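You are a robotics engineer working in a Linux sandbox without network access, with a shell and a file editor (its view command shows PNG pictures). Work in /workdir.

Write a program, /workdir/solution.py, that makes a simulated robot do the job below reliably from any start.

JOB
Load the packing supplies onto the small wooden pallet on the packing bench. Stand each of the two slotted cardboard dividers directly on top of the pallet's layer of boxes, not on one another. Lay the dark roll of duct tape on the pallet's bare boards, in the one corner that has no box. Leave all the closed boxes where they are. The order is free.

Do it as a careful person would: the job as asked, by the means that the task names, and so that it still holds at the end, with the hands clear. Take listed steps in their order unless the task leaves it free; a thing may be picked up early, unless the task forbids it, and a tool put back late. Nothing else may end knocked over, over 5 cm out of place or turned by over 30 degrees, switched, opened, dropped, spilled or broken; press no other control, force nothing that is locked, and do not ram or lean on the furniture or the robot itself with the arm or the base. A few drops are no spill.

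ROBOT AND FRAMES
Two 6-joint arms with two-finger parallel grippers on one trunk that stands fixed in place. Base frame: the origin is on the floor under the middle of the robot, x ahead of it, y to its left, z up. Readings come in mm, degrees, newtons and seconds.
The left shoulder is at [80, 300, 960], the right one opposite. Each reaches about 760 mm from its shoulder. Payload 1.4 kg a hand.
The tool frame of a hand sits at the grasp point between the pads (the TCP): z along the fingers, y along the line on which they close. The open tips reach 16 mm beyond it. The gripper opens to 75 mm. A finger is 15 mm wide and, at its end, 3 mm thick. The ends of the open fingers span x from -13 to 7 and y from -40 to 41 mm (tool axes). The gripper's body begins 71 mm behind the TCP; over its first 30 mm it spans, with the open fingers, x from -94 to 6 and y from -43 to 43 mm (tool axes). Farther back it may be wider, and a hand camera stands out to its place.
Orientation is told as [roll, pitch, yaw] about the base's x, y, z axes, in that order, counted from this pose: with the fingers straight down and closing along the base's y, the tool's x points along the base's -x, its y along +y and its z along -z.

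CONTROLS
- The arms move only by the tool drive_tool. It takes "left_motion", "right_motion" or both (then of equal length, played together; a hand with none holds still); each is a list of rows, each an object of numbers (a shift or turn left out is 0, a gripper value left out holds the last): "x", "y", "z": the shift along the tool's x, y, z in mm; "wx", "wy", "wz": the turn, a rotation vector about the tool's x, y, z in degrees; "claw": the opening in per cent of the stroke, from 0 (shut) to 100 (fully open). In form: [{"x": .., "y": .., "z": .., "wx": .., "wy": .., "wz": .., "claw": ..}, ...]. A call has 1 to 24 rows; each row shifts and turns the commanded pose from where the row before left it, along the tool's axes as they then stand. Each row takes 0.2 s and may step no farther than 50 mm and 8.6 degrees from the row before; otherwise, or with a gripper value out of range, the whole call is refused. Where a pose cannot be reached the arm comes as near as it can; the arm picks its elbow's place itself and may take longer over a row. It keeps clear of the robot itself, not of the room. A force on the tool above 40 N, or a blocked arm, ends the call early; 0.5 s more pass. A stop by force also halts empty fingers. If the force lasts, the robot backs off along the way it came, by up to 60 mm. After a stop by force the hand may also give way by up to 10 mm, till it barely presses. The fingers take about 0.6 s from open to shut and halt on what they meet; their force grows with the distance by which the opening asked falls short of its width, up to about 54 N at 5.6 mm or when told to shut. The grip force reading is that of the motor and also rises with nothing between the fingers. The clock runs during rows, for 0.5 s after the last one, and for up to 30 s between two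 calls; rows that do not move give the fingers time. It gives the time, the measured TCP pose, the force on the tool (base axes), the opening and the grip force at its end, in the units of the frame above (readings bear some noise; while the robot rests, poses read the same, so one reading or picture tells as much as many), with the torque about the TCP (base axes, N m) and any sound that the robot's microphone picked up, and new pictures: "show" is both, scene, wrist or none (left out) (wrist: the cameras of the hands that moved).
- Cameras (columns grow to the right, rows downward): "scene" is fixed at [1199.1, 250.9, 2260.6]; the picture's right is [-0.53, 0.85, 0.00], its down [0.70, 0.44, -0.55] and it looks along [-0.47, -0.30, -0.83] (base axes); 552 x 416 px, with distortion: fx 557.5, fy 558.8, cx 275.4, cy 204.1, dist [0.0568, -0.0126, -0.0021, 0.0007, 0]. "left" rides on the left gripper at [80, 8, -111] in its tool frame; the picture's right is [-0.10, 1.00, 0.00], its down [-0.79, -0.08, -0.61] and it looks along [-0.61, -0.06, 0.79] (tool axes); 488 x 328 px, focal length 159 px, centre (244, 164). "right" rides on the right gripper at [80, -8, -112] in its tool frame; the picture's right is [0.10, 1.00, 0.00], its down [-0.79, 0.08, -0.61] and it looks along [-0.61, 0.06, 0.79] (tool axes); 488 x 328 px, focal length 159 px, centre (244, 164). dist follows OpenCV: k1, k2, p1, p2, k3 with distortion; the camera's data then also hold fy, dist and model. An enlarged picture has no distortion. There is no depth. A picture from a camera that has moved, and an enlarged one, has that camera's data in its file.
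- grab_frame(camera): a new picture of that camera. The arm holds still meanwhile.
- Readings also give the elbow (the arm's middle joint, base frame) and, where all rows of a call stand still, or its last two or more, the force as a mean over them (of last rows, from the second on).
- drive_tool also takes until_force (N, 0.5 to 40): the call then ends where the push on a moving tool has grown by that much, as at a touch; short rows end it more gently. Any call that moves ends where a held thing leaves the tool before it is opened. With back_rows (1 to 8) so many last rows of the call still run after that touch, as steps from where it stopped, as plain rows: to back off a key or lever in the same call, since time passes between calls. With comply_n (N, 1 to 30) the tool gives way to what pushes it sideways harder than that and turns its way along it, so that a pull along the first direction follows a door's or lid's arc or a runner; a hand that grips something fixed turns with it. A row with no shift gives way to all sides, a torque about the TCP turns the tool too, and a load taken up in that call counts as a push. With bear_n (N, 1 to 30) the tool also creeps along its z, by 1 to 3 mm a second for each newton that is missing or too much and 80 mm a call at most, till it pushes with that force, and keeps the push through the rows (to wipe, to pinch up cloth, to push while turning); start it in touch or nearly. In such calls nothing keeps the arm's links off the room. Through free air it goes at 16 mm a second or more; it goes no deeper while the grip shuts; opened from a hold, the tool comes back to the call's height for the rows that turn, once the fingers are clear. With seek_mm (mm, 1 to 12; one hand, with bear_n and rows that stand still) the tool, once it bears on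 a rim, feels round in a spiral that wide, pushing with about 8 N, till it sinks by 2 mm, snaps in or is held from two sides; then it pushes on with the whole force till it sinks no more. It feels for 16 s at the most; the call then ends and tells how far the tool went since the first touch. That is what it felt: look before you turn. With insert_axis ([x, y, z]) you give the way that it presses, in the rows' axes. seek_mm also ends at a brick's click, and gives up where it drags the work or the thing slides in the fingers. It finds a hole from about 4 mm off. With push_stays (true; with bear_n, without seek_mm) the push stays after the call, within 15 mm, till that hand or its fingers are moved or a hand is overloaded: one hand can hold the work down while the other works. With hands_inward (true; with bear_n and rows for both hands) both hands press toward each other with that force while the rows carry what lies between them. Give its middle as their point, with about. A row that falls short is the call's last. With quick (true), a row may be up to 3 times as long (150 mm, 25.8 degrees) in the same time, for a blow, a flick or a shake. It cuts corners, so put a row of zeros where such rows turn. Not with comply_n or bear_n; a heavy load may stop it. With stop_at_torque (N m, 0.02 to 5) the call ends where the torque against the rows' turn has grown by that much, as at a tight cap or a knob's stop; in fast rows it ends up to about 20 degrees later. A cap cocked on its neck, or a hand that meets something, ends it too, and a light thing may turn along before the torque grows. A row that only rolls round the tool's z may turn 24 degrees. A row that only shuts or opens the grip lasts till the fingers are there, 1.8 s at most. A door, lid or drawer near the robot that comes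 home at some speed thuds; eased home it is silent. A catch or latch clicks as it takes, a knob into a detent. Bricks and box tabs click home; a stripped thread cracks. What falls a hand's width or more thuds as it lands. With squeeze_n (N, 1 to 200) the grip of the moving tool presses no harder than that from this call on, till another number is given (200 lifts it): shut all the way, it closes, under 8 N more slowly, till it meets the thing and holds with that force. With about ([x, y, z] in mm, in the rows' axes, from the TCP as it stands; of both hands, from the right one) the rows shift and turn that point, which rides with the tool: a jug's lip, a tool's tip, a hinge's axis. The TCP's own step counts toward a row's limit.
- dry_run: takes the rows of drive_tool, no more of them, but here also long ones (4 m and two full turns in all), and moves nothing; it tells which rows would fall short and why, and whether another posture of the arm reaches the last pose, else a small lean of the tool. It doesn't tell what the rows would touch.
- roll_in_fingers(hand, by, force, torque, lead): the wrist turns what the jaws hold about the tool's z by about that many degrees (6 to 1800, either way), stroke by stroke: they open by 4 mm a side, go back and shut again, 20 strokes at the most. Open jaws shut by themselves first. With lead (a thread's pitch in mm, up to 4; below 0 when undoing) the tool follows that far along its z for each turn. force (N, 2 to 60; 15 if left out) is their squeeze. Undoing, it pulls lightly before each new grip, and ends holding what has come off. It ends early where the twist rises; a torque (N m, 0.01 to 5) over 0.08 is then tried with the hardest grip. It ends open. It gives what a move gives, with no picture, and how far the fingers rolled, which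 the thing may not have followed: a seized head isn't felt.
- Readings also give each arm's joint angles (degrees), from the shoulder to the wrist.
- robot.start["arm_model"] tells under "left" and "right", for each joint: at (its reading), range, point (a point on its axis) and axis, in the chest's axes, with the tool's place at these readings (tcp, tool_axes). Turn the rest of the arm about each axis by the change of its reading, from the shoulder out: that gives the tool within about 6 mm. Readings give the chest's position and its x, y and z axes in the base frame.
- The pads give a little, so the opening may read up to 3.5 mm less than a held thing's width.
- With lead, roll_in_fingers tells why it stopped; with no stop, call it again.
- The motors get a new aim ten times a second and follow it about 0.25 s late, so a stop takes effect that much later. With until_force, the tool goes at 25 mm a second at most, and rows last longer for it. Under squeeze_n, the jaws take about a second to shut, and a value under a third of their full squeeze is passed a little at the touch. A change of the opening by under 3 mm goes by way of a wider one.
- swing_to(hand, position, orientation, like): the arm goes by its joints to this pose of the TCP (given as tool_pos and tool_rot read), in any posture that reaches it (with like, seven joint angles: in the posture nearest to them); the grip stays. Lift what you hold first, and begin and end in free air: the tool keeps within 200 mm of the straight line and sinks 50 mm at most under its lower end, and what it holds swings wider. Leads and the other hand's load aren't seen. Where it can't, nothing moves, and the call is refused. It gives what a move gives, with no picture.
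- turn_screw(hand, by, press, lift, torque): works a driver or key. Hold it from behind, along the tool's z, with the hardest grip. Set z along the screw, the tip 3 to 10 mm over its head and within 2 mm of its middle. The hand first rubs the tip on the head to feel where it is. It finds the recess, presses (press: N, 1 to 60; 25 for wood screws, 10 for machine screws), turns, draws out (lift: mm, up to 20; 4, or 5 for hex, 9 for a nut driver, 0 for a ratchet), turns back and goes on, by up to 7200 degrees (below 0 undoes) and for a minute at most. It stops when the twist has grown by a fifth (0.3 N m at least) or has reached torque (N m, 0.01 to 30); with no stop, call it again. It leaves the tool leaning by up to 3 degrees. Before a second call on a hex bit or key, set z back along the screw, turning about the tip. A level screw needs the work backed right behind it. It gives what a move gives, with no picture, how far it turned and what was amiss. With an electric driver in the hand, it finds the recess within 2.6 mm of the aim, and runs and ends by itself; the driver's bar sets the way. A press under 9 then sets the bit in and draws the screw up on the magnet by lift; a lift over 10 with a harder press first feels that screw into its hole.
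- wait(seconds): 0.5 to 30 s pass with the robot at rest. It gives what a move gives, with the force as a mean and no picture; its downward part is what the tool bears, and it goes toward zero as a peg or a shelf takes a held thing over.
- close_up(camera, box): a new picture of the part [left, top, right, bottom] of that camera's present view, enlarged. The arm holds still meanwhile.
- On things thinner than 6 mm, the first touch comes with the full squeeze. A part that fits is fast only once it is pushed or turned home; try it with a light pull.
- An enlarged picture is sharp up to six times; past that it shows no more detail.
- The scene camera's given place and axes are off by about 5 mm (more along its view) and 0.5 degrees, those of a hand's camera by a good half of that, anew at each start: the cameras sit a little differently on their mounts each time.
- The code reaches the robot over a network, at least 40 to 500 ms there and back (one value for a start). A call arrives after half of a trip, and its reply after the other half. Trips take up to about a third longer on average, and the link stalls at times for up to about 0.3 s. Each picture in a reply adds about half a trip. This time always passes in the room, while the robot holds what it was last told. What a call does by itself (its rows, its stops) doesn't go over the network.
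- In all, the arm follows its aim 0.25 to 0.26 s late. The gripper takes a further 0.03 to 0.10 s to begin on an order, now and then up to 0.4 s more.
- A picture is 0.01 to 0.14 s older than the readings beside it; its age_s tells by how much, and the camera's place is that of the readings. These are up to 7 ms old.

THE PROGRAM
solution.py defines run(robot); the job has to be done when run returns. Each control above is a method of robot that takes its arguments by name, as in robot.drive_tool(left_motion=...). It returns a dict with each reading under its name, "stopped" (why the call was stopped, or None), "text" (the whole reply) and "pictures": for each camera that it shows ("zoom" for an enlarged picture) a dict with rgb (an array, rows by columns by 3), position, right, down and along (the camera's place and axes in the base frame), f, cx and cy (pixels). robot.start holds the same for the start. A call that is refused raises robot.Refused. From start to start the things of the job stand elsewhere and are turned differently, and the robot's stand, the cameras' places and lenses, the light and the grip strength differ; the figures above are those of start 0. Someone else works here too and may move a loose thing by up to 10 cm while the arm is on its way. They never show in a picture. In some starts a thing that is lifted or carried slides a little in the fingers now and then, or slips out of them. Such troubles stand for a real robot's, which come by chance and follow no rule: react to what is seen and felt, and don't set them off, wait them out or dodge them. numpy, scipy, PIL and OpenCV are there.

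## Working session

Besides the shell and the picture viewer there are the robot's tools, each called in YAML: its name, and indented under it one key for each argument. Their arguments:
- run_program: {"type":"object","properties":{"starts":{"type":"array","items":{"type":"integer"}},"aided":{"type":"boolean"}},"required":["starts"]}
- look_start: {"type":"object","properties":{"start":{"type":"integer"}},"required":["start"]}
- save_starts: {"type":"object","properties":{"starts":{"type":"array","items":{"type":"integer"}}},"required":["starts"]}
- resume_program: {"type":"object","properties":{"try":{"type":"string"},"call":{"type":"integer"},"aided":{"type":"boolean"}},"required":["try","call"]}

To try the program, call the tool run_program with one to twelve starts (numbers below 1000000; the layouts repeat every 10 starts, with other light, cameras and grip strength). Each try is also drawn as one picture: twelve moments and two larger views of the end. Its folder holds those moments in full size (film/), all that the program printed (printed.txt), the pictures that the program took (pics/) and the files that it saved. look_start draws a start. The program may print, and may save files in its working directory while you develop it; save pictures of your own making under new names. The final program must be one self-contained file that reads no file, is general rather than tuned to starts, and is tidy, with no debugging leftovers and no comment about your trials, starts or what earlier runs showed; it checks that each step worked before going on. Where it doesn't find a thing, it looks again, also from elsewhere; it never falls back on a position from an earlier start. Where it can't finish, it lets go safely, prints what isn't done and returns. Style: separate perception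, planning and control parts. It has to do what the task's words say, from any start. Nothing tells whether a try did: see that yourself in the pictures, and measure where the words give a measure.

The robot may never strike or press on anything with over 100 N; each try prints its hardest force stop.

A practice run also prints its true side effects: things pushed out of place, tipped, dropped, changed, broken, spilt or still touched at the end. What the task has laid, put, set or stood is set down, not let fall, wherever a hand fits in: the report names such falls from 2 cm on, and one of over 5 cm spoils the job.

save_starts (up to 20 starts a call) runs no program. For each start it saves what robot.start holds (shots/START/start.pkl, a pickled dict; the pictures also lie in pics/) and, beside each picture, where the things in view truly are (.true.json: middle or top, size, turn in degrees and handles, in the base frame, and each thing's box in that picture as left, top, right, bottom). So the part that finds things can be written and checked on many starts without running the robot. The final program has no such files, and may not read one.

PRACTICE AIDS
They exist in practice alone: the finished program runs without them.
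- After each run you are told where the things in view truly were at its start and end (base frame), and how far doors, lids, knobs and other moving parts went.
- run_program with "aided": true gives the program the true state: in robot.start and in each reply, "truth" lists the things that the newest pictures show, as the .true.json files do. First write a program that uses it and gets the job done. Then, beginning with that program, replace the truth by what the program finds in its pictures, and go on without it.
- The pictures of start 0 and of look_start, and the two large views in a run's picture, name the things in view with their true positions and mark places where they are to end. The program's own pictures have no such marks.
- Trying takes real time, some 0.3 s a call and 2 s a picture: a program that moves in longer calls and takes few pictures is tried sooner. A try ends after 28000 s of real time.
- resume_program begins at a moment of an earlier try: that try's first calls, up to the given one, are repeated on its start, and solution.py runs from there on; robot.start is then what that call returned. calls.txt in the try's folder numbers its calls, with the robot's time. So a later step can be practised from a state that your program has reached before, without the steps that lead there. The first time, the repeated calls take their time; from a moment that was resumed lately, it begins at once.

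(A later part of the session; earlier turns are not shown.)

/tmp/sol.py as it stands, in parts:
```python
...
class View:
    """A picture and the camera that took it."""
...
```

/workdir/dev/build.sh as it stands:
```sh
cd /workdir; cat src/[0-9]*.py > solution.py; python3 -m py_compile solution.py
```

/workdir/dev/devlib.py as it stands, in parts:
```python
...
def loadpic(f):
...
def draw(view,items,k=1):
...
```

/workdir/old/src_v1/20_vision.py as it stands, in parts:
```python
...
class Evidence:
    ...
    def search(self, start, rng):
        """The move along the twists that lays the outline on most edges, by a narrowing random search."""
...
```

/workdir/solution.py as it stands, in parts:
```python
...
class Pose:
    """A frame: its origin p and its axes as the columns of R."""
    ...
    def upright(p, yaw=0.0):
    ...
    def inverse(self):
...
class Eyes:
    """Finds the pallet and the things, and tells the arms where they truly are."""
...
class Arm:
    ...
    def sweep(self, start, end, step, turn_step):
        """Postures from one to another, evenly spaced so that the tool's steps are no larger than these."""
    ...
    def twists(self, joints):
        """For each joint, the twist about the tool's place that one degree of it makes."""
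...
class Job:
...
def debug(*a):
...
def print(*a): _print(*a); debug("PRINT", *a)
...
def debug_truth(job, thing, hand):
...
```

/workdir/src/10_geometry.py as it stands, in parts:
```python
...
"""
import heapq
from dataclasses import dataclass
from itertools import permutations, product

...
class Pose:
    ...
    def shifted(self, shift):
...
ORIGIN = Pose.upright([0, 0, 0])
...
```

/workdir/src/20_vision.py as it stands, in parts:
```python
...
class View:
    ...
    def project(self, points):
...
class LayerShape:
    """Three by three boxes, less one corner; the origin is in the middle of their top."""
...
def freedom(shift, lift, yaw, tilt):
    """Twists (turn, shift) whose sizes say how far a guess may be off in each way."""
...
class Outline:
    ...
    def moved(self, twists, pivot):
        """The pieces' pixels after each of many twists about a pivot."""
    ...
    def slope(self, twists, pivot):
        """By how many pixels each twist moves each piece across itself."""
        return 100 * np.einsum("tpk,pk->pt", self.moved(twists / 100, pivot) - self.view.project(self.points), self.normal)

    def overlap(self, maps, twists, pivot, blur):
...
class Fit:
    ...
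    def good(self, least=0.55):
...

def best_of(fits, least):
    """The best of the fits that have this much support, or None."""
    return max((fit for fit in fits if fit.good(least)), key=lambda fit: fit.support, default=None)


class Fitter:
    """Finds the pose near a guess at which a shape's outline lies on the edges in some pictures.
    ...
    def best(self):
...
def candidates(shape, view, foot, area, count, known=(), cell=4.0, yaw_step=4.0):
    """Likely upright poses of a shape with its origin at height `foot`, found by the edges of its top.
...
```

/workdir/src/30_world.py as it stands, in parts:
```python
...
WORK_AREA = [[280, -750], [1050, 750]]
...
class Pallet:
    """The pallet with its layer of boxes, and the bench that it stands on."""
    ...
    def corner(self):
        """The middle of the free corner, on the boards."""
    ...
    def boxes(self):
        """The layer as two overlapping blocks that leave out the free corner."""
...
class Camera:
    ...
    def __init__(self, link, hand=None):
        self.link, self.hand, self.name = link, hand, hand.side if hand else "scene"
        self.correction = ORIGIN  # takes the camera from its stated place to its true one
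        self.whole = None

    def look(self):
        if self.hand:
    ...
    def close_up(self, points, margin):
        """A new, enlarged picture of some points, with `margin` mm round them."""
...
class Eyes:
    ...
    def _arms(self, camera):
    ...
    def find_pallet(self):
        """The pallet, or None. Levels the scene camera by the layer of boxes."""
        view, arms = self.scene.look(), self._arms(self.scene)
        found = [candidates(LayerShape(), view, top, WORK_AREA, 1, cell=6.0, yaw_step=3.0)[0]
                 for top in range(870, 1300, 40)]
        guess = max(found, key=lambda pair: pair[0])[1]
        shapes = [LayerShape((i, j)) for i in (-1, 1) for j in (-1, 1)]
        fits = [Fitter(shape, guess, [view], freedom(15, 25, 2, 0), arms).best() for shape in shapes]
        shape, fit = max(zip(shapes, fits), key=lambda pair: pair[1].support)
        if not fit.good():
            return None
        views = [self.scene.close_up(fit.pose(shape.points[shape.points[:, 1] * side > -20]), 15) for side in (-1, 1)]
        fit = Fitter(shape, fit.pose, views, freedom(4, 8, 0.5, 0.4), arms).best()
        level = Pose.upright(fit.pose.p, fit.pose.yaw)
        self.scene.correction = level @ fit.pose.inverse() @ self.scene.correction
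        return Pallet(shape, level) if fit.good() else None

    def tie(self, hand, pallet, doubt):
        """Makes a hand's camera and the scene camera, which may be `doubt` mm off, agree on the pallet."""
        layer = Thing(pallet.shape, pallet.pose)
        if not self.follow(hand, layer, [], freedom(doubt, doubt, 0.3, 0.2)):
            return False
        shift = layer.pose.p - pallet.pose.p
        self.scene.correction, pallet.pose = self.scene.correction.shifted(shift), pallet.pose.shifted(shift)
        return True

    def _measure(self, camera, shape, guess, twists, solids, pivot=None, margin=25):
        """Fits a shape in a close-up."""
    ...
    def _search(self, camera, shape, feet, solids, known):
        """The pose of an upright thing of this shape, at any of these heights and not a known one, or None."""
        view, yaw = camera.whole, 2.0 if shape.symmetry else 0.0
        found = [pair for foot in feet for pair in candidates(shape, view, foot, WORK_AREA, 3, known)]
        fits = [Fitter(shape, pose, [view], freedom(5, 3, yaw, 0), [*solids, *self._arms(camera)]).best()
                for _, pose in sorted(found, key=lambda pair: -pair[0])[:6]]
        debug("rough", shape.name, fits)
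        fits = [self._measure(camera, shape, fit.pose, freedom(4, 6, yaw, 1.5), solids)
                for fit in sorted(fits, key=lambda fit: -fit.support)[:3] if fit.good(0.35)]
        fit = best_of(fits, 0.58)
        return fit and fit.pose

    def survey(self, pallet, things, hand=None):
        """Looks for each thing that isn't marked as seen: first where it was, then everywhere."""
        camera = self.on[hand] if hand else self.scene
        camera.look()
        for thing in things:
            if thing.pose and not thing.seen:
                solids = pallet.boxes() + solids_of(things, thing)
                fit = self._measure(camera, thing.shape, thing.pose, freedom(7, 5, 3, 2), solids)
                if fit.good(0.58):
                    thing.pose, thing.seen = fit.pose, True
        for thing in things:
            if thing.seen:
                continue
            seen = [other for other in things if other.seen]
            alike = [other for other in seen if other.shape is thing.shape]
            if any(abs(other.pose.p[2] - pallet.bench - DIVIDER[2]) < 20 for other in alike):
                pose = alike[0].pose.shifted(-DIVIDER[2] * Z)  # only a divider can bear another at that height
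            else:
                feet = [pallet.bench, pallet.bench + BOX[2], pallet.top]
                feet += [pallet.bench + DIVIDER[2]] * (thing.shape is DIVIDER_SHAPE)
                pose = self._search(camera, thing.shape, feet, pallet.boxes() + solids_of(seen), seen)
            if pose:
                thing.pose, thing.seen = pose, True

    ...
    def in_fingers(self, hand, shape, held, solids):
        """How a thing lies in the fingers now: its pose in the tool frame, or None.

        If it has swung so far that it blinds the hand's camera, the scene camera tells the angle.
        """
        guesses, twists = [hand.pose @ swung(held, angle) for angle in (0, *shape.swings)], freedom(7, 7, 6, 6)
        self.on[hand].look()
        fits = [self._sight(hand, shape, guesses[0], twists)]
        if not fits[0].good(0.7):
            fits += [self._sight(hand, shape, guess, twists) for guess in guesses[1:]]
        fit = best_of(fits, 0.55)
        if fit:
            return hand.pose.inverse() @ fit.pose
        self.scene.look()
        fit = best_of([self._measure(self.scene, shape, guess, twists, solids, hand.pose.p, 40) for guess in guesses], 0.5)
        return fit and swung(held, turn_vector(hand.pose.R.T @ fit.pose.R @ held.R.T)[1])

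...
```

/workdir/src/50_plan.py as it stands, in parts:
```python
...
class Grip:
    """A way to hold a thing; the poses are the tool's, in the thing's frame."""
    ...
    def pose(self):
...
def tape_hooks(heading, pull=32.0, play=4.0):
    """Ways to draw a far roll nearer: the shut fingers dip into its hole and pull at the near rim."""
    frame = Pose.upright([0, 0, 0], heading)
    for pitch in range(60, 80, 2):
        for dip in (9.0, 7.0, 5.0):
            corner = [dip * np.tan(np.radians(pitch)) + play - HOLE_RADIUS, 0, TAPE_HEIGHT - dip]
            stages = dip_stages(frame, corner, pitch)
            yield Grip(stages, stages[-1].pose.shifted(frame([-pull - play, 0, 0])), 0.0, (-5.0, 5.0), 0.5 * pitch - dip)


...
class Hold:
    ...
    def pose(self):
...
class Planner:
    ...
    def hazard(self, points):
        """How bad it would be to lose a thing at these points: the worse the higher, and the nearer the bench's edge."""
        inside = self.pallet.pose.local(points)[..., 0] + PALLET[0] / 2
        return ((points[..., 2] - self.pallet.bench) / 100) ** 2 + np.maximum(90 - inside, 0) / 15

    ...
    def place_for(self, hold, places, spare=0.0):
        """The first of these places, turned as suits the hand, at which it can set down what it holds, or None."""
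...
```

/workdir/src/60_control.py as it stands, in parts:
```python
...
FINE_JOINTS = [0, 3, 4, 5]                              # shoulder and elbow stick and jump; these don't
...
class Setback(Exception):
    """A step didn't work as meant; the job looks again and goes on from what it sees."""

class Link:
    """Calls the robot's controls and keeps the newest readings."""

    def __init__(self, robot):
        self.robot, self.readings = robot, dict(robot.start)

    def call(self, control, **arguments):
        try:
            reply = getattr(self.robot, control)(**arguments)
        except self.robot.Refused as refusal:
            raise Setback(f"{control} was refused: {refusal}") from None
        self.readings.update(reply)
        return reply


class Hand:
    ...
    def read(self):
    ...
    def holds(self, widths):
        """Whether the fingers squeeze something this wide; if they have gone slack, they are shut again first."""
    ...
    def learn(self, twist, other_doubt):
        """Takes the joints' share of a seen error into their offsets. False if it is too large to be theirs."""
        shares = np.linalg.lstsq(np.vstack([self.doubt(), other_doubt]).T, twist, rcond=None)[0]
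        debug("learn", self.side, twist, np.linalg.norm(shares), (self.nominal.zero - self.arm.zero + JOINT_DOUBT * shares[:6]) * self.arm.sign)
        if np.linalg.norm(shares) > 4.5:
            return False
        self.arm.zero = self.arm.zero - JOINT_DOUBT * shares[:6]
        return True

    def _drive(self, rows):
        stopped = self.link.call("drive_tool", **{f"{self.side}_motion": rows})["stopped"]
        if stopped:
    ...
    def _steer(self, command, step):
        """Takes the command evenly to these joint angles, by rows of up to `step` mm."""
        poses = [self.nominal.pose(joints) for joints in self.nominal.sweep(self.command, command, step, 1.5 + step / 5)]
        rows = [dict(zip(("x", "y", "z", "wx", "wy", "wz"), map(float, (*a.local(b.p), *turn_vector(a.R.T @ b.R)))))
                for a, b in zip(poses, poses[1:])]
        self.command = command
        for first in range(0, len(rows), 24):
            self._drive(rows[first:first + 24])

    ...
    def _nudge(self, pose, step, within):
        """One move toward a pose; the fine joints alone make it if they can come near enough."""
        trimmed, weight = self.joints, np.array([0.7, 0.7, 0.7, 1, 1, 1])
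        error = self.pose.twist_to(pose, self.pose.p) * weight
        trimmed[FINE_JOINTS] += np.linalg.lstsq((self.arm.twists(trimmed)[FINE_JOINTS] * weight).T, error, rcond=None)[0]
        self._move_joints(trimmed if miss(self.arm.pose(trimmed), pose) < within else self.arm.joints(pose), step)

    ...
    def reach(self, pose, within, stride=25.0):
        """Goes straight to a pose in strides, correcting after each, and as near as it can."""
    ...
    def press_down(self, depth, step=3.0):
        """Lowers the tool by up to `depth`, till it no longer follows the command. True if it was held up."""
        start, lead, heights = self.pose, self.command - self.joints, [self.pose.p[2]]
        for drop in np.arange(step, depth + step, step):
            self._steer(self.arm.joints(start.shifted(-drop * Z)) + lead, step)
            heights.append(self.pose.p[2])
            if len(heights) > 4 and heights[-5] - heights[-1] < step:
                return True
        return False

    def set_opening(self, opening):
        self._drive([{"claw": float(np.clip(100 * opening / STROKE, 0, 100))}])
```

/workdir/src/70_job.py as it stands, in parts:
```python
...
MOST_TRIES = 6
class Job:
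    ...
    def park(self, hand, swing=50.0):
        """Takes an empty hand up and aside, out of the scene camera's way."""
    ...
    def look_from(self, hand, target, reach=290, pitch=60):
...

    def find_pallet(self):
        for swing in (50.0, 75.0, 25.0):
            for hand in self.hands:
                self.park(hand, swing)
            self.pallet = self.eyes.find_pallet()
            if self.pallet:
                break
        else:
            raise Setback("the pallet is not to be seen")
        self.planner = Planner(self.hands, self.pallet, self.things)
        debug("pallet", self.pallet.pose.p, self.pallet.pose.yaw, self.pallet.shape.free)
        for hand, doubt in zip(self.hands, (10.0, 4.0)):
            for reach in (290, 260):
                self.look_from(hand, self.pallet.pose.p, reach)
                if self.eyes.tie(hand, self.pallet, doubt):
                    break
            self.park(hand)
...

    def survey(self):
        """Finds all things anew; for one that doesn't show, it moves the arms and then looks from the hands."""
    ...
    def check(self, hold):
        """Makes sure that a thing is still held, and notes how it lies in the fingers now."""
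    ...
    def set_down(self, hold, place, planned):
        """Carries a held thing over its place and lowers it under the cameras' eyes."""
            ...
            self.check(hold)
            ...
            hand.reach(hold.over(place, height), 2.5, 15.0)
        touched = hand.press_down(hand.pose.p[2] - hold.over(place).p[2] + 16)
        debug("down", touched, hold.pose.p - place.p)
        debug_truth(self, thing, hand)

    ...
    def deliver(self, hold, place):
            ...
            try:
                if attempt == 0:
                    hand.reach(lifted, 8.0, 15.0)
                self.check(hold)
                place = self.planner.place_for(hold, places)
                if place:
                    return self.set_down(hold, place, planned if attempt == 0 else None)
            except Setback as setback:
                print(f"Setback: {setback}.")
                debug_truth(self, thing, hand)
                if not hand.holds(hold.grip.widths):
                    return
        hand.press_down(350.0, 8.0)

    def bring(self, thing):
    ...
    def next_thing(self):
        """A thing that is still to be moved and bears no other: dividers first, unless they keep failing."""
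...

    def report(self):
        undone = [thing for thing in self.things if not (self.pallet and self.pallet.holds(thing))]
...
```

```bash
cd /workdir && cp -r src old/src_023 && python3 - <<'E'
def edit(p, pairs):
    s=open(p).read()
    for a,b in pairs:
        assert s.count(a)==1,(p,a,s.count(a))
        s=s.replace(a,b)
    open(p,'w').write(s)

edit('src/10_geometry.py',[("import heapq\n","import heapq\nfrom contextlib import contextmanager\n")])

edit('src/30_world.py',[
('''        self.correction = ORIGIN  # takes the camera from its stated place to its true one
        self.whole = None
''','''        self.correction = ORIGIN            # takes the camera from its stated place to its true one
        self.sure = 0.68 if hand else 0.58  # the support from which a thing counts as found
        self.whole = None
'''),
('''    def find_pallet(self):
        """The pallet, or None. Levels the scene camera by the layer of boxes."""
        view, arms = self.scene.look(), self._arms(self.scene)
        found = [candidates(LayerShape(), view, top, WORK_AREA, 1, cell=6.0, yaw_step=3.0)[0]
''','''    def find_pallet(self, hand=None):
        """The pallet, or None; a hand's camera may lead the search. Levels the scene camera by the layer of boxes."""
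        view, arms = self.scene.look(), self._arms(self.scene)
        searched = self.on[hand].look() if hand else view
        found = [candidates(LayerShape(), searched, top, WORK_AREA, 1, cell=6.0, yaw_step=3.0)[0]
'''),
("fit = best_of(fits, 0.58)","fit = best_of(fits, camera.sure)"),
("if fit.good(0.58):","if fit.good(camera.sure):"),
('''        fit = best_of([self._measure(self.scene, shape, guess, twists, solids, hand.pose.p, 40) for guess in guesses], 0.5)
''','''        fits = [self._measure(self.scene, shape, guess, twists, solids, hand.pose.p, 40) for guess in guesses]
        fit = best_of(fits, 0.5)
'''),
])

edit('src/60_control.py',[
('''class Link:''','''@contextmanager
def noting_setbacks():
    try:
        yield
    except Setback as setback:
        print(f"Setback: {setback}.")


class Link:'''),
('''        poses = [self.nominal.pose(joints) for joints in self.nominal.sweep(self.command, command, step, 1.5 + step / 5)]
''','''        postures = self.nominal.sweep(self.command, command, step, 1.5 + step / 5)
        poses = [self.nominal.pose(joints) for joints in postures]
'''),
('''        trimmed[FINE_JOINTS] += np.linalg.lstsq((self.arm.twists(trimmed)[FINE_JOINTS] * weight).T, error, rcond=None)[0]
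''','''        effects = self.arm.twists(trimmed)[FINE_JOINTS] * weight
        trimmed[FINE_JOINTS] += np.linalg.lstsq(effects.T, error, rcond=None)[0]
'''),
('''till it no longer follows the command. True if it was held up."""''','''till it no longer follows the command."""'''),
('''                return True
        return False

    def set_opening''','''                break

    def set_opening'''),
])

edit('src/20_vision.py',[
('''        return 100 * np.einsum("tpk,pk->pt", self.moved(twists / 100, pivot) - self.view.project(self.points), self.normal)
''','''        shifts = self.moved(twists / 100, pivot) - self.view.project(self.points)
        return 100 * np.einsum("tpk,pk->pt", shifts, self.normal)
'''),
])

edit('src/50_plan.py',[
('''            yield Grip(stages, stages[-1].pose.shifted(frame([-pull - play, 0, 0])), 0.0, (-5.0, 5.0), 0.5 * pitch - dip)
''','''            pulled = stages[-1].pose.shifted(frame([-pull - play, 0, 0]))
            yield Grip(stages, pulled, 0.0, (-5.0, 5.0), 0.5 * pitch - dip)
'''),
('''"""How bad it would be to lose a thing at these points: the worse the higher, and the nearer the bench's edge."""''',
 '''"""How bad it would be to lose a thing at these points: worse high up, and near the bench's edge."""'''),
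])

edit('src/70_job.py',[
('''    def find_pallet(self):
        for swing in (50.0, 75.0, 25.0):
            for hand in self.hands:
                self.park(hand, swing)
            self.pallet = self.eyes.find_pallet()
            if self.pallet:
                break
        else:
            raise Setback("the pallet is not to be seen")
        self.planner''','''    def pallet_searches(self):
        """What each search for the pallet finds: with the arms parked in several ways, then from each hand."""
        for swing in (50.0, 75.0, 25.0):
            for hand in self.hands:
                self.park(hand, swing)
            yield self.eyes.find_pallet()
        for hand in self.hands:
            self.look_from(hand, hand.arm.base + X, 260)
            yield self.eyes.find_pallet(hand)
            self.park(hand)

    def find_pallet(self):
        """Finds the pallet, and has both hands look at it to learn where they are."""
        self.pallet = next(filter(None, self.pallet_searches()), None)
        if self.pallet is None:
            raise Setback("the pallet is not to be seen")
        self.planner'''),
("        touched = hand.press_down(","        hand.press_down("),
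('debug("down", touched, ','debug("down", '),
('''            try:
                if attempt == 0:
                    hand.reach(lifted, 8.0, 15.0)
                self.check(hold)
                place = self.planner.place_for(hold, places)
                if place:
                    return self.set_down(hold, place, planned if attempt == 0 else None)
            except Setback as setback:
                print(f"Setback: {setback}.")
                debug_truth(self, thing, hand)
                if not hand.holds(hold.grip.widths):
                    return
''','''            with noting_setbacks():
                if attempt == 0:
                    hand.reach(lifted, 8.0, 15.0)
                self.check(hold)
                place = self.planner.place_for(hold, places)
                if place:
                    self.set_down(hold, place, planned if attempt == 0 else None)
                    return
            debug_truth(self, thing, hand)
            if not hand.holds(hold.grip.widths):
                return
'''),
])
s=open('src/70_job.py').read()
s=s[:s.index("    def report(self):")]+'''    def load_pallet(self):
        """Looks, brings one thing and looks again, until a look shows nothing more to do."""
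        for _ in range(len(self.things) * MOST_TRIES + 3):
            with noting_setbacks():
                self.survey()
                thing = self.next_thing()
                if thing is None:
                    return
                self.bring(thing)

    def report(self):
        undone = [thing for thing in self.things if not (self.pallet and self.pallet.holds(thing))]
        for thing in undone:
            print(f"Not done: {thing.name}", "not in its place." if thing.seen else "not seen at the last look.")
        if not undone:
            print("Done: both dividers stand on the boxes and the tape lies in the free corner.")

    def work(self):
        for _ in range(2):
            with noting_setbacks():
                self.find_pallet()
            if self.pallet:
                self.load_pallet()
                break
        self.report()
'''
open('src/70_job.py','w').write(s)
E
cat > dev/final.sh <<'E'
cd /workdir
(cat src/[0-7]*.py | grep -v '^ *debug[a-z_]*('; printf '\n\n'; cat src/90_run.py; echo) | python3 -c "import sys; sys.stdout.write(sys.stdin.read().rstrip('\n')+'\n')" > solution.py
python3 -m py_compile solution.py
grep -n "debug\|open(" solution.py; awk 'length>120{print FILENAME": "FNR": "length}' solution.py; wc -l solution.py
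E
sh dev/final.sh; python3 -m pyflakes solution.py 2>&1 | head; tail -25 solution.py
```

```text
1650 solution.py
python3.13: No module named pyflakes
                self.survey()
                thing = self.next_thing()
                if thing is None:
                    return
                self.bring(thing)

    def report(self):
        undone = [thing for thing in self.things if not (self.pallet and self.pallet.holds(thing))]
        for thing in undone:
            print(f"Not done: {thing.name}", "not in its place." if thing.seen else "not seen at the last look.")
        if not undone:
            print("Done: both dividers stand on the boxes and the tape lies in the free corner.")

    def work(self):
        for _ in range(2):
            with noting_setbacks():
                self.find_pallet()
            if self.pallet:
                self.load_pallet()
                break
        self.report()


def run(robot):
    Job(robot).work()
```

```bash
cd /workdir && sh dev/build.sh && cat >> solution.py <<'E'

def run(robot):
    job = Job(robot)
    first = Eyes.find_pallet
    def forced(self, hand=None):
        if hand is None: return None
        p = first(self, hand)
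        print(hand.side, p and (p.pose.p, p.pose.yaw, p.shape.free))
        return p if hand.side == "left" else None
    Eyes.find_pallet = forced
    with noting_setbacks():
        job.find_pallet()
        print(job.pallet.pose.p)
E
python3 -m py_compile solution.py
```

```text
(no output)
```

run_program:
  starts: [4,5]
  aided: true

```text
start 4: the program ran to its end; ended at 43 s after 19 calls; force stops 0; side effects: none; picture: runs/024_start4/film.png
truly, at the start (base frame, mm): small cardboard divider middle [470.0, 180.0, 1085.0], turned -90.0 degrees; pallet stack top [560.0, -300.0, 1070.0], turned -90.0 degrees; small cardboard divider middle [470.0, 179.0, 935.0], turned -90.0 degrees; duct tape middle [684.0, 214.0, 994.0], turned 73.0 degrees; free pallet corner top [425.0, -100.0, 960.0], turned -90.0 degrees; cardboard box middle [426.0, -498.0, 1015.0], turned -90.0 degrees; cardboard box middle [426.0, -300.0, 1015.0], turned -90.0 degrees; cardboard box middle [560.0, -498.0, 1015.0], turned -90.0 degrees; cardboard box middle [560.0, -300.0, 1015.0], turned -91.0 degrees; small wooden pallet middle [560.0, -300.0, 910.0], turned -90.0 degrees; cardboard box middle [680.0, 180.0, 915.0], turned -90.0 degrees
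truly, at the end (base frame, mm): small cardboard divider middle [470.0, 180.0, 1085.0], turned -90.0 degrees; pallet stack top [560.0, -300.0, 1070.0], turned -90.0 degrees; small cardboard divider middle [470.0, 179.0, 935.0], turned -90.0 degrees; duct tape middle [684.0, 214.0, 994.0], turned 73.0 degrees; cardboard box middle [426.0, -498.0, 1015.0], turned -90.0 degrees; cardboard box middle [426.0, -300.0, 1015.0], turned -90.0 degrees; cardboard box middle [560.0, -498.0, 1015.0], turned -90.0 degrees; cardboard box middle [560.0, -300.0, 1015.0], turned -91.0 degrees
right None
left None
Setback: the pallet is not to be seen.

start 5: the program ran to its end; ended at 55 s after 21 calls; force stops 0; side effects: none; picture: runs/024_start5/film.png
truly, at the start (base frame, mm): small cardboard divider middle [570.0, 180.0, 1085.0], turned -90.0 degrees; pallet stack top [660.0, -300.0, 1070.0], turned -90.0 degrees; small cardboard divider middle [570.0, 179.0, 935.0], turned -90.0 degrees; duct tape middle [776.0, 200.0, 994.0], turned -90.0 degrees; free pallet corner top [525.0, -100.0, 960.0], turned -90.0 degrees; cardboard box middle [526.0, -300.0, 1015.0], turned -90.0 degrees; cardboard box middle [526.0, -498.0, 1015.0], turned -90.0 degrees; small wooden pallet middle [660.0, -300.0, 910.0], turned -90.0 degrees; cardboard box middle [660.0, -300.0, 1015.0], turned -91.0 degrees; cardboard box middle [780.0, 180.0, 915.0], turned -90.0 degrees; cardboard box middle [660.0, -498.0, 1015.0], turned -90.0 degrees; cardboard box middle [660.0, -102.0, 1015.0], turned -90.0 degrees
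truly, at the end (base frame, mm): small cardboard divider middle [570.0, 180.0, 1085.0], turned -90.0 degrees; pallet stack top [660.0, -300.0, 1070.0], turned -90.0 degrees; small cardboard divider middle [570.0, 179.0, 935.0], turned -90.0 degrees; duct tape middle [776.0, 200.0, 994.0], turned -90.0 degrees; free pallet corner top [525.0, -100.0, 960.0], turned -90.0 degrees; cardboard box middle [526.0, -498.0, 1015.0], turned -90.0 degrees; cardboard box middle [526.0, -300.0, 1015.0], turned -90.0 degrees
right (array([ 663.9, -288. , 1074.8]), np.float64(0.025123603213032076), (-1, 1))
left None
Setback: the pallet is not to be seen.
```

```bash
cd /workdir && ls runs/024_start4/pics runs/024_start5/pics && cat > dev/t17.py <<'E'
exec(open('/workdir/dev/devlib.py').read())
ims=[]
for run in ('024_start4','024_start5'):
    fs=sorted(glob.glob(f'/workdir/runs/{run}/pics/*.png'))
    for k,f in enumerate(fs):
        if not ('left' in f or 'right' in f) or '000_' in f: continue
        v=View(loadpic(f)); sv=View(loadpic([g for g in fs[:k] if 'scene' in g][-1]))
        found=[candidates(LayerShape(), v, top, WORK_AREA, 1, cell=6.0, yaw_step=3.0)[0] for top in range(870, 1300, 40)]
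        print(f[-30:],v.pose.p,[(round(float(s),2),p.p.round().astype(int).tolist(),round(p.yaw)) for s,p in sorted(found,key=lambda p:-p[0])[:4]])
        g=max(found,key=lambda p:p[0])[1]
        ims.append(draw(v,[(LayerShape(),g,(0,255,0))]))
cv2.imwrite('/workdir/dev/v.png',np.vstack([np.hstack(ims[:2]),np.hstack(ims[2:4])]))
E
python3 dev/t17.py
```

```text
runs/024_start4/pics:
000_left.json
000_left.png
000_right.json
000_right.png
000_scene.json
000_scene.png
014_scene.json
014_scene.png
016_right.json
016_right.png
020_scene.json
020_scene.png
022_left.json
022_left.png

runs/024_start5/pics:
000_left.json
000_left.png
000_right.json
000_right.png
000_scene.json
000_scene.png
015_scene.json
015_scene.png
017_right.json
017_right.png
018_zoom.json
018_zoom.png
020_zoom.json
020_zoom.png
024_scene.json
024_scene.png
026_left.json
026_left.png
/024_start4/pics/016_right.png [ 187.3 -309.3 1264.7] [(0.27, [862, -576, 910], 3), (0.25, [916, -396, 870], 3), (0.24, [856, -450, 990], 3), (0.24, [580, -306, 1070], 3)]
s/024_start4/pics/022_left.png [ 185.   308.5 1265.7] [(0.22, [784, -126, 1270], 60), (0.2, [970, -102, 1230], 66), (0.2, [1048, -354, 1190], 57), (0.2, [982, -264, 1150], 57)]
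/024_start5/pics/017_right.png [ 186.4 -305.9 1266.4] [(0.25, [706, -306, 990], -3), (0.23, [634, -492, 1030], -3), (0.23, [538, -432, 1110], 87), (0.22, [898, -462, 1230], 84)]
s/024_start5/pics/026_left.png [ 184.1  307.4 1265. ] [(0.23, [1000, -174, 1150], 63), (0.23, [1048, -372, 1230], 54), (0.23, [640, 216, 1270], 87), (0.21, [790, -42, 1190], 66)]
```

View /workdir/dev/v.png

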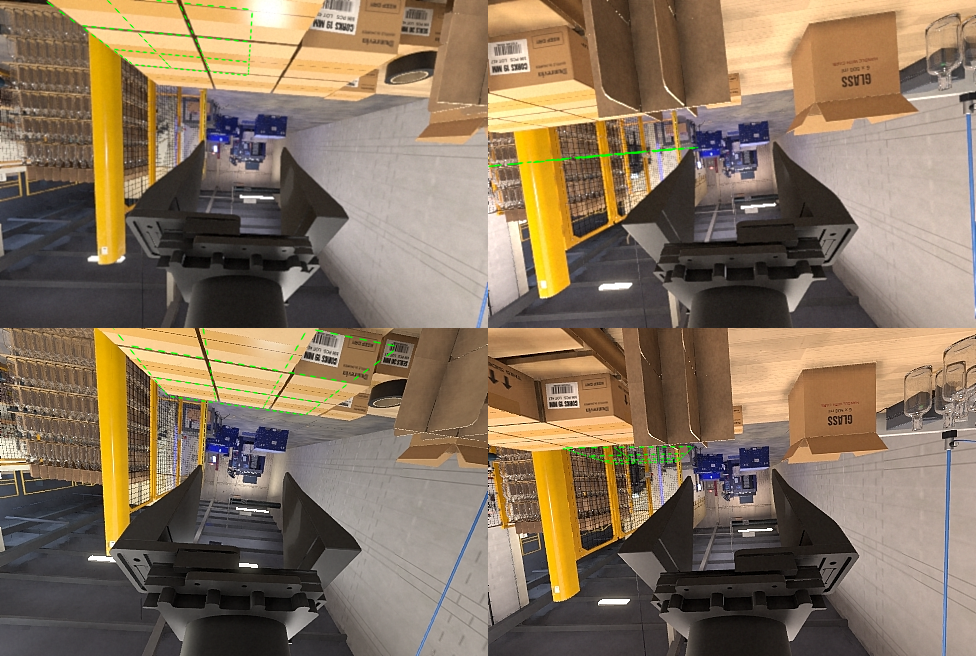

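```bash
cd /workdir && python3 - <<'E'
p='src/30_world.py'; s=open(p).read()
a=s.index("        guess = max(found, key=lambda pair: pair[0])[1]"); b=s.index("    def tie(self")
s=s[:a]+'''        guesses = [pose for _, pose in sorted(found, key=lambda pair: -pair[0])[:6 if hand else 1]]
        fits = {shape: best_of([Fitter(shape, guess, [view], freedom(15, 25, 2, 0), arms).best() for guess in guesses])
                for shape in map(LayerShape, product((-1, 1), repeat=2))}
        shape = max(fits, key=lambda shape: fits[shape].support if fits[shape] else 0.0)
        if fits[shape] is None:
            return None
        rough = fits[shape].pose
        views = [self.scene.close_up(rough(shape.points[shape.points[:, 1] * side > -20]), 15) for side in (-1, 1)]
        fit = Fitter(shape, rough, views, freedom(4, 8, 0.5, 0.4), arms).best()
        if not fit.good():
            return None
        level = Pose.upright(fit.pose.p, fit.pose.yaw)
        self.scene.correction = level @ fit.pose.inverse() @ self.scene.correction
        return Pallet(shape, level)

'''+s[b:]
s=s.replace("fit = best_of(fits, 0.55)","fit = best_of(fits)")
open(p,'w').write(s)
p='src/20_vision.py'; s=open(p).read()
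s=s.replace("def best_of(fits, least):","def best_of(fits, least=0.55):")
open(p,'w').write(s)
E
sh dev/build.sh && cat >> solution.py <<'E'

def run(robot):
    job = Job(robot)
    first = Eyes.find_pallet
    def forced(self, hand=None):
        if hand is None: return None
        p = first(self, hand)
        print(hand.side, p and (p.pose.p, p.pose.yaw, p.shape.free))
        return p if hand.side == "left" else None
    Eyes.find_pallet = forced
    with noting_setbacks():
        job.find_pallet()
        print(job.pallet.pose.p)
E
python3 -m py_compile solution.py
```

```text
(no output)
```

run_program:
  starts: [4,0,1]
  aided: true

```text
start 4: the program ran to its end; ended at 67 s after 21 calls; force stops 0; side effects: none; picture: runs/025_start4/film.png
truly, at the start (base frame, mm): small cardboard divider middle [470.0, 180.0, 1085.0], turned -90.0 degrees; pallet stack top [560.0, -300.0, 1070.0], turned -90.0 degrees; small cardboard divider middle [470.0, 179.0, 935.0], turned -90.0 degrees; duct tape middle [684.0, 214.0, 994.0], turned 73.0 degrees; free pallet corner top [425.0, -100.0, 960.0], turned -90.0 degrees; cardboard box middle [426.0, -498.0, 1015.0], turned -90.0 degrees; cardboard box middle [426.0, -300.0, 1015.0], turned -90.0 degrees; cardboard box middle [560.0, -498.0, 1015.0], turned -90.0 degrees; cardboard box middle [560.0, -300.0, 1015.0], turned -91.0 degrees; small wooden pallet middle [560.0, -300.0, 910.0], turned -90.0 degrees; cardboard box middle [680.0, 180.0, 915.0], turned -90.0 degrees
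truly, at the end (base frame, mm): small cardboard divider middle [470.0, 180.0, 1085.0], turned -90.0 degrees; pallet stack top [560.0, -300.0, 1070.0], turned -90.0 degrees; small cardboard divider middle [470.0, 179.0, 935.0], turned -90.0 degrees; duct tape middle [684.0, 214.0, 994.0], turned 73.0 degrees; cardboard box middle [426.0, -498.0, 1015.0], turned -90.0 degrees; cardboard box middle [426.0, -300.0, 1015.0], turned -90.0 degrees; cardboard box middle [560.0, -498.0, 1015.0], turned -90.0 degrees; cardboard box middle [560.0, -300.0, 1015.0], turned -91.0 degrees
right (array([ 696.4, -297.7, 1071.7]), np.float64(-0.5880719542522305), (1, 1))
left None
Setback: the pallet is not to be seen.

start 0: the program ran to its end; ended at 67 s after 21 calls; force stops 0; side effects: none; picture: runs/025_start0/film.png
truly, at the start (base frame, mm): small cardboard divider middle [520.0, 180.0, 1085.0], turned -90.0 degrees; pallet stack top [610.0, -300.0, 1070.0], turned -90.0 degrees; small cardboard divider middle [520.0, 179.0, 935.0], turned -90.0 degrees; duct tape middle [730.0, 151.0, 994.0], turned -3.0 degrees; free pallet corner top [475.0, -100.0, 960.0], turned -90.0 degrees; cardboard box middle [476.0, -498.0, 1015.0], turned -90.0 degrees; cardboard box middle [476.0, -300.0, 1015.0], turned -90.0 degrees; cardboard box middle [610.0, -498.0, 1015.0], turned -90.0 degrees; cardboard box middle [610.0, -300.0, 1015.0], turned -91.0 degrees; small wooden pallet middle [610.0, -300.0, 910.0], turned -90.0 degrees
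truly, at the end (base frame, mm): small cardboard divider middle [520.0, 180.0, 1085.0], turned -90.0 degrees; pallet stack top [610.0, -300.0, 1070.0], turned -90.0 degrees; small cardboard divider middle [520.0, 179.0, 935.0], turned -90.0 degrees; duct tape middle [730.0, 151.0, 994.0], turned -3.0 degrees; free pallet corner top [475.0, -100.0, 960.0], turned -90.0 degrees; cardboard box middle [476.0, -498.0, 1015.0], turned -90.0 degrees; cardboard box middle [476.0, -300.0, 1015.0], turned -90.0 degrees; cardboard box middle [610.0, -498.0, 1015.0], turned -90.0 degrees
right (array([ 618.1, -285.2, 1055.6]), np.float64(-0.06832108934497567), (-1, 1))
left None
Setback: the pallet is not to be seen.

start 1: the program ran to its end; ended at 85 s after 35 calls; force stops 0; side effects: none; picture: runs/025_start1/film.png
truly, at the start (base frame, mm): small cardboard divider middle [520.0, 230.0, 1085.0], turned -90.0 degrees; pallet stack top [610.0, -250.0, 1070.0], turned -90.0 degrees; small cardboard divider middle [520.0, 229.0, 935.0], turned -90.0 degrees; duct tape middle [729.0, 265.0, 994.0], turned -75.0 degrees; free pallet corner top [475.0, -50.0, 960.0], turned -90.0 degrees; cardboard box middle [476.0, -448.0, 1015.0], turned -90.0 degrees; cardboard box middle [476.0, -250.0, 1015.0], turned -90.0 degrees; cardboard box middle [610.0, -448.0, 1015.0], turned -90.0 degrees; cardboard box middle [610.0, -250.0, 1015.0], turned -91.0 degrees; small wooden pallet middle [610.0, -250.0, 910.0], turned -90.0 degrees; cardboard box middle [730.0, 230.0, 915.0], turned -90.0 degrees
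truly, at the end (base frame, mm): small cardboard divider middle [520.0, 230.0, 1085.0], turned -90.0 degrees; pallet stack top [610.0, -250.0, 1070.0], turned -90.0 degrees; small cardboard divider middle [520.0, 229.0, 935.0], turned -90.0 degrees; duct tape middle [729.0, 265.0, 994.0], turned -75.0 degrees; free pallet corner top [475.0, -50.0, 960.0], turned -90.0 degrees; cardboard box middle [476.0, -448.0, 1015.0], turned -90.0 degrees; cardboard box middle [476.0, -250.0, 1015.0], turned -90.0 degrees; cardboard box middle [610.0, -448.0, 1015.0], turned -90.0 degrees
right (array([ 748.5, -248.5, 1062.6]), np.float64(-0.14823243607627343), (1, 1))
left (array([ 747.7, -249.7, 1061.6]), np.float64(-0.3485273925928647), (1, -1))
[ 734.5 -249.5 1067.2]
```

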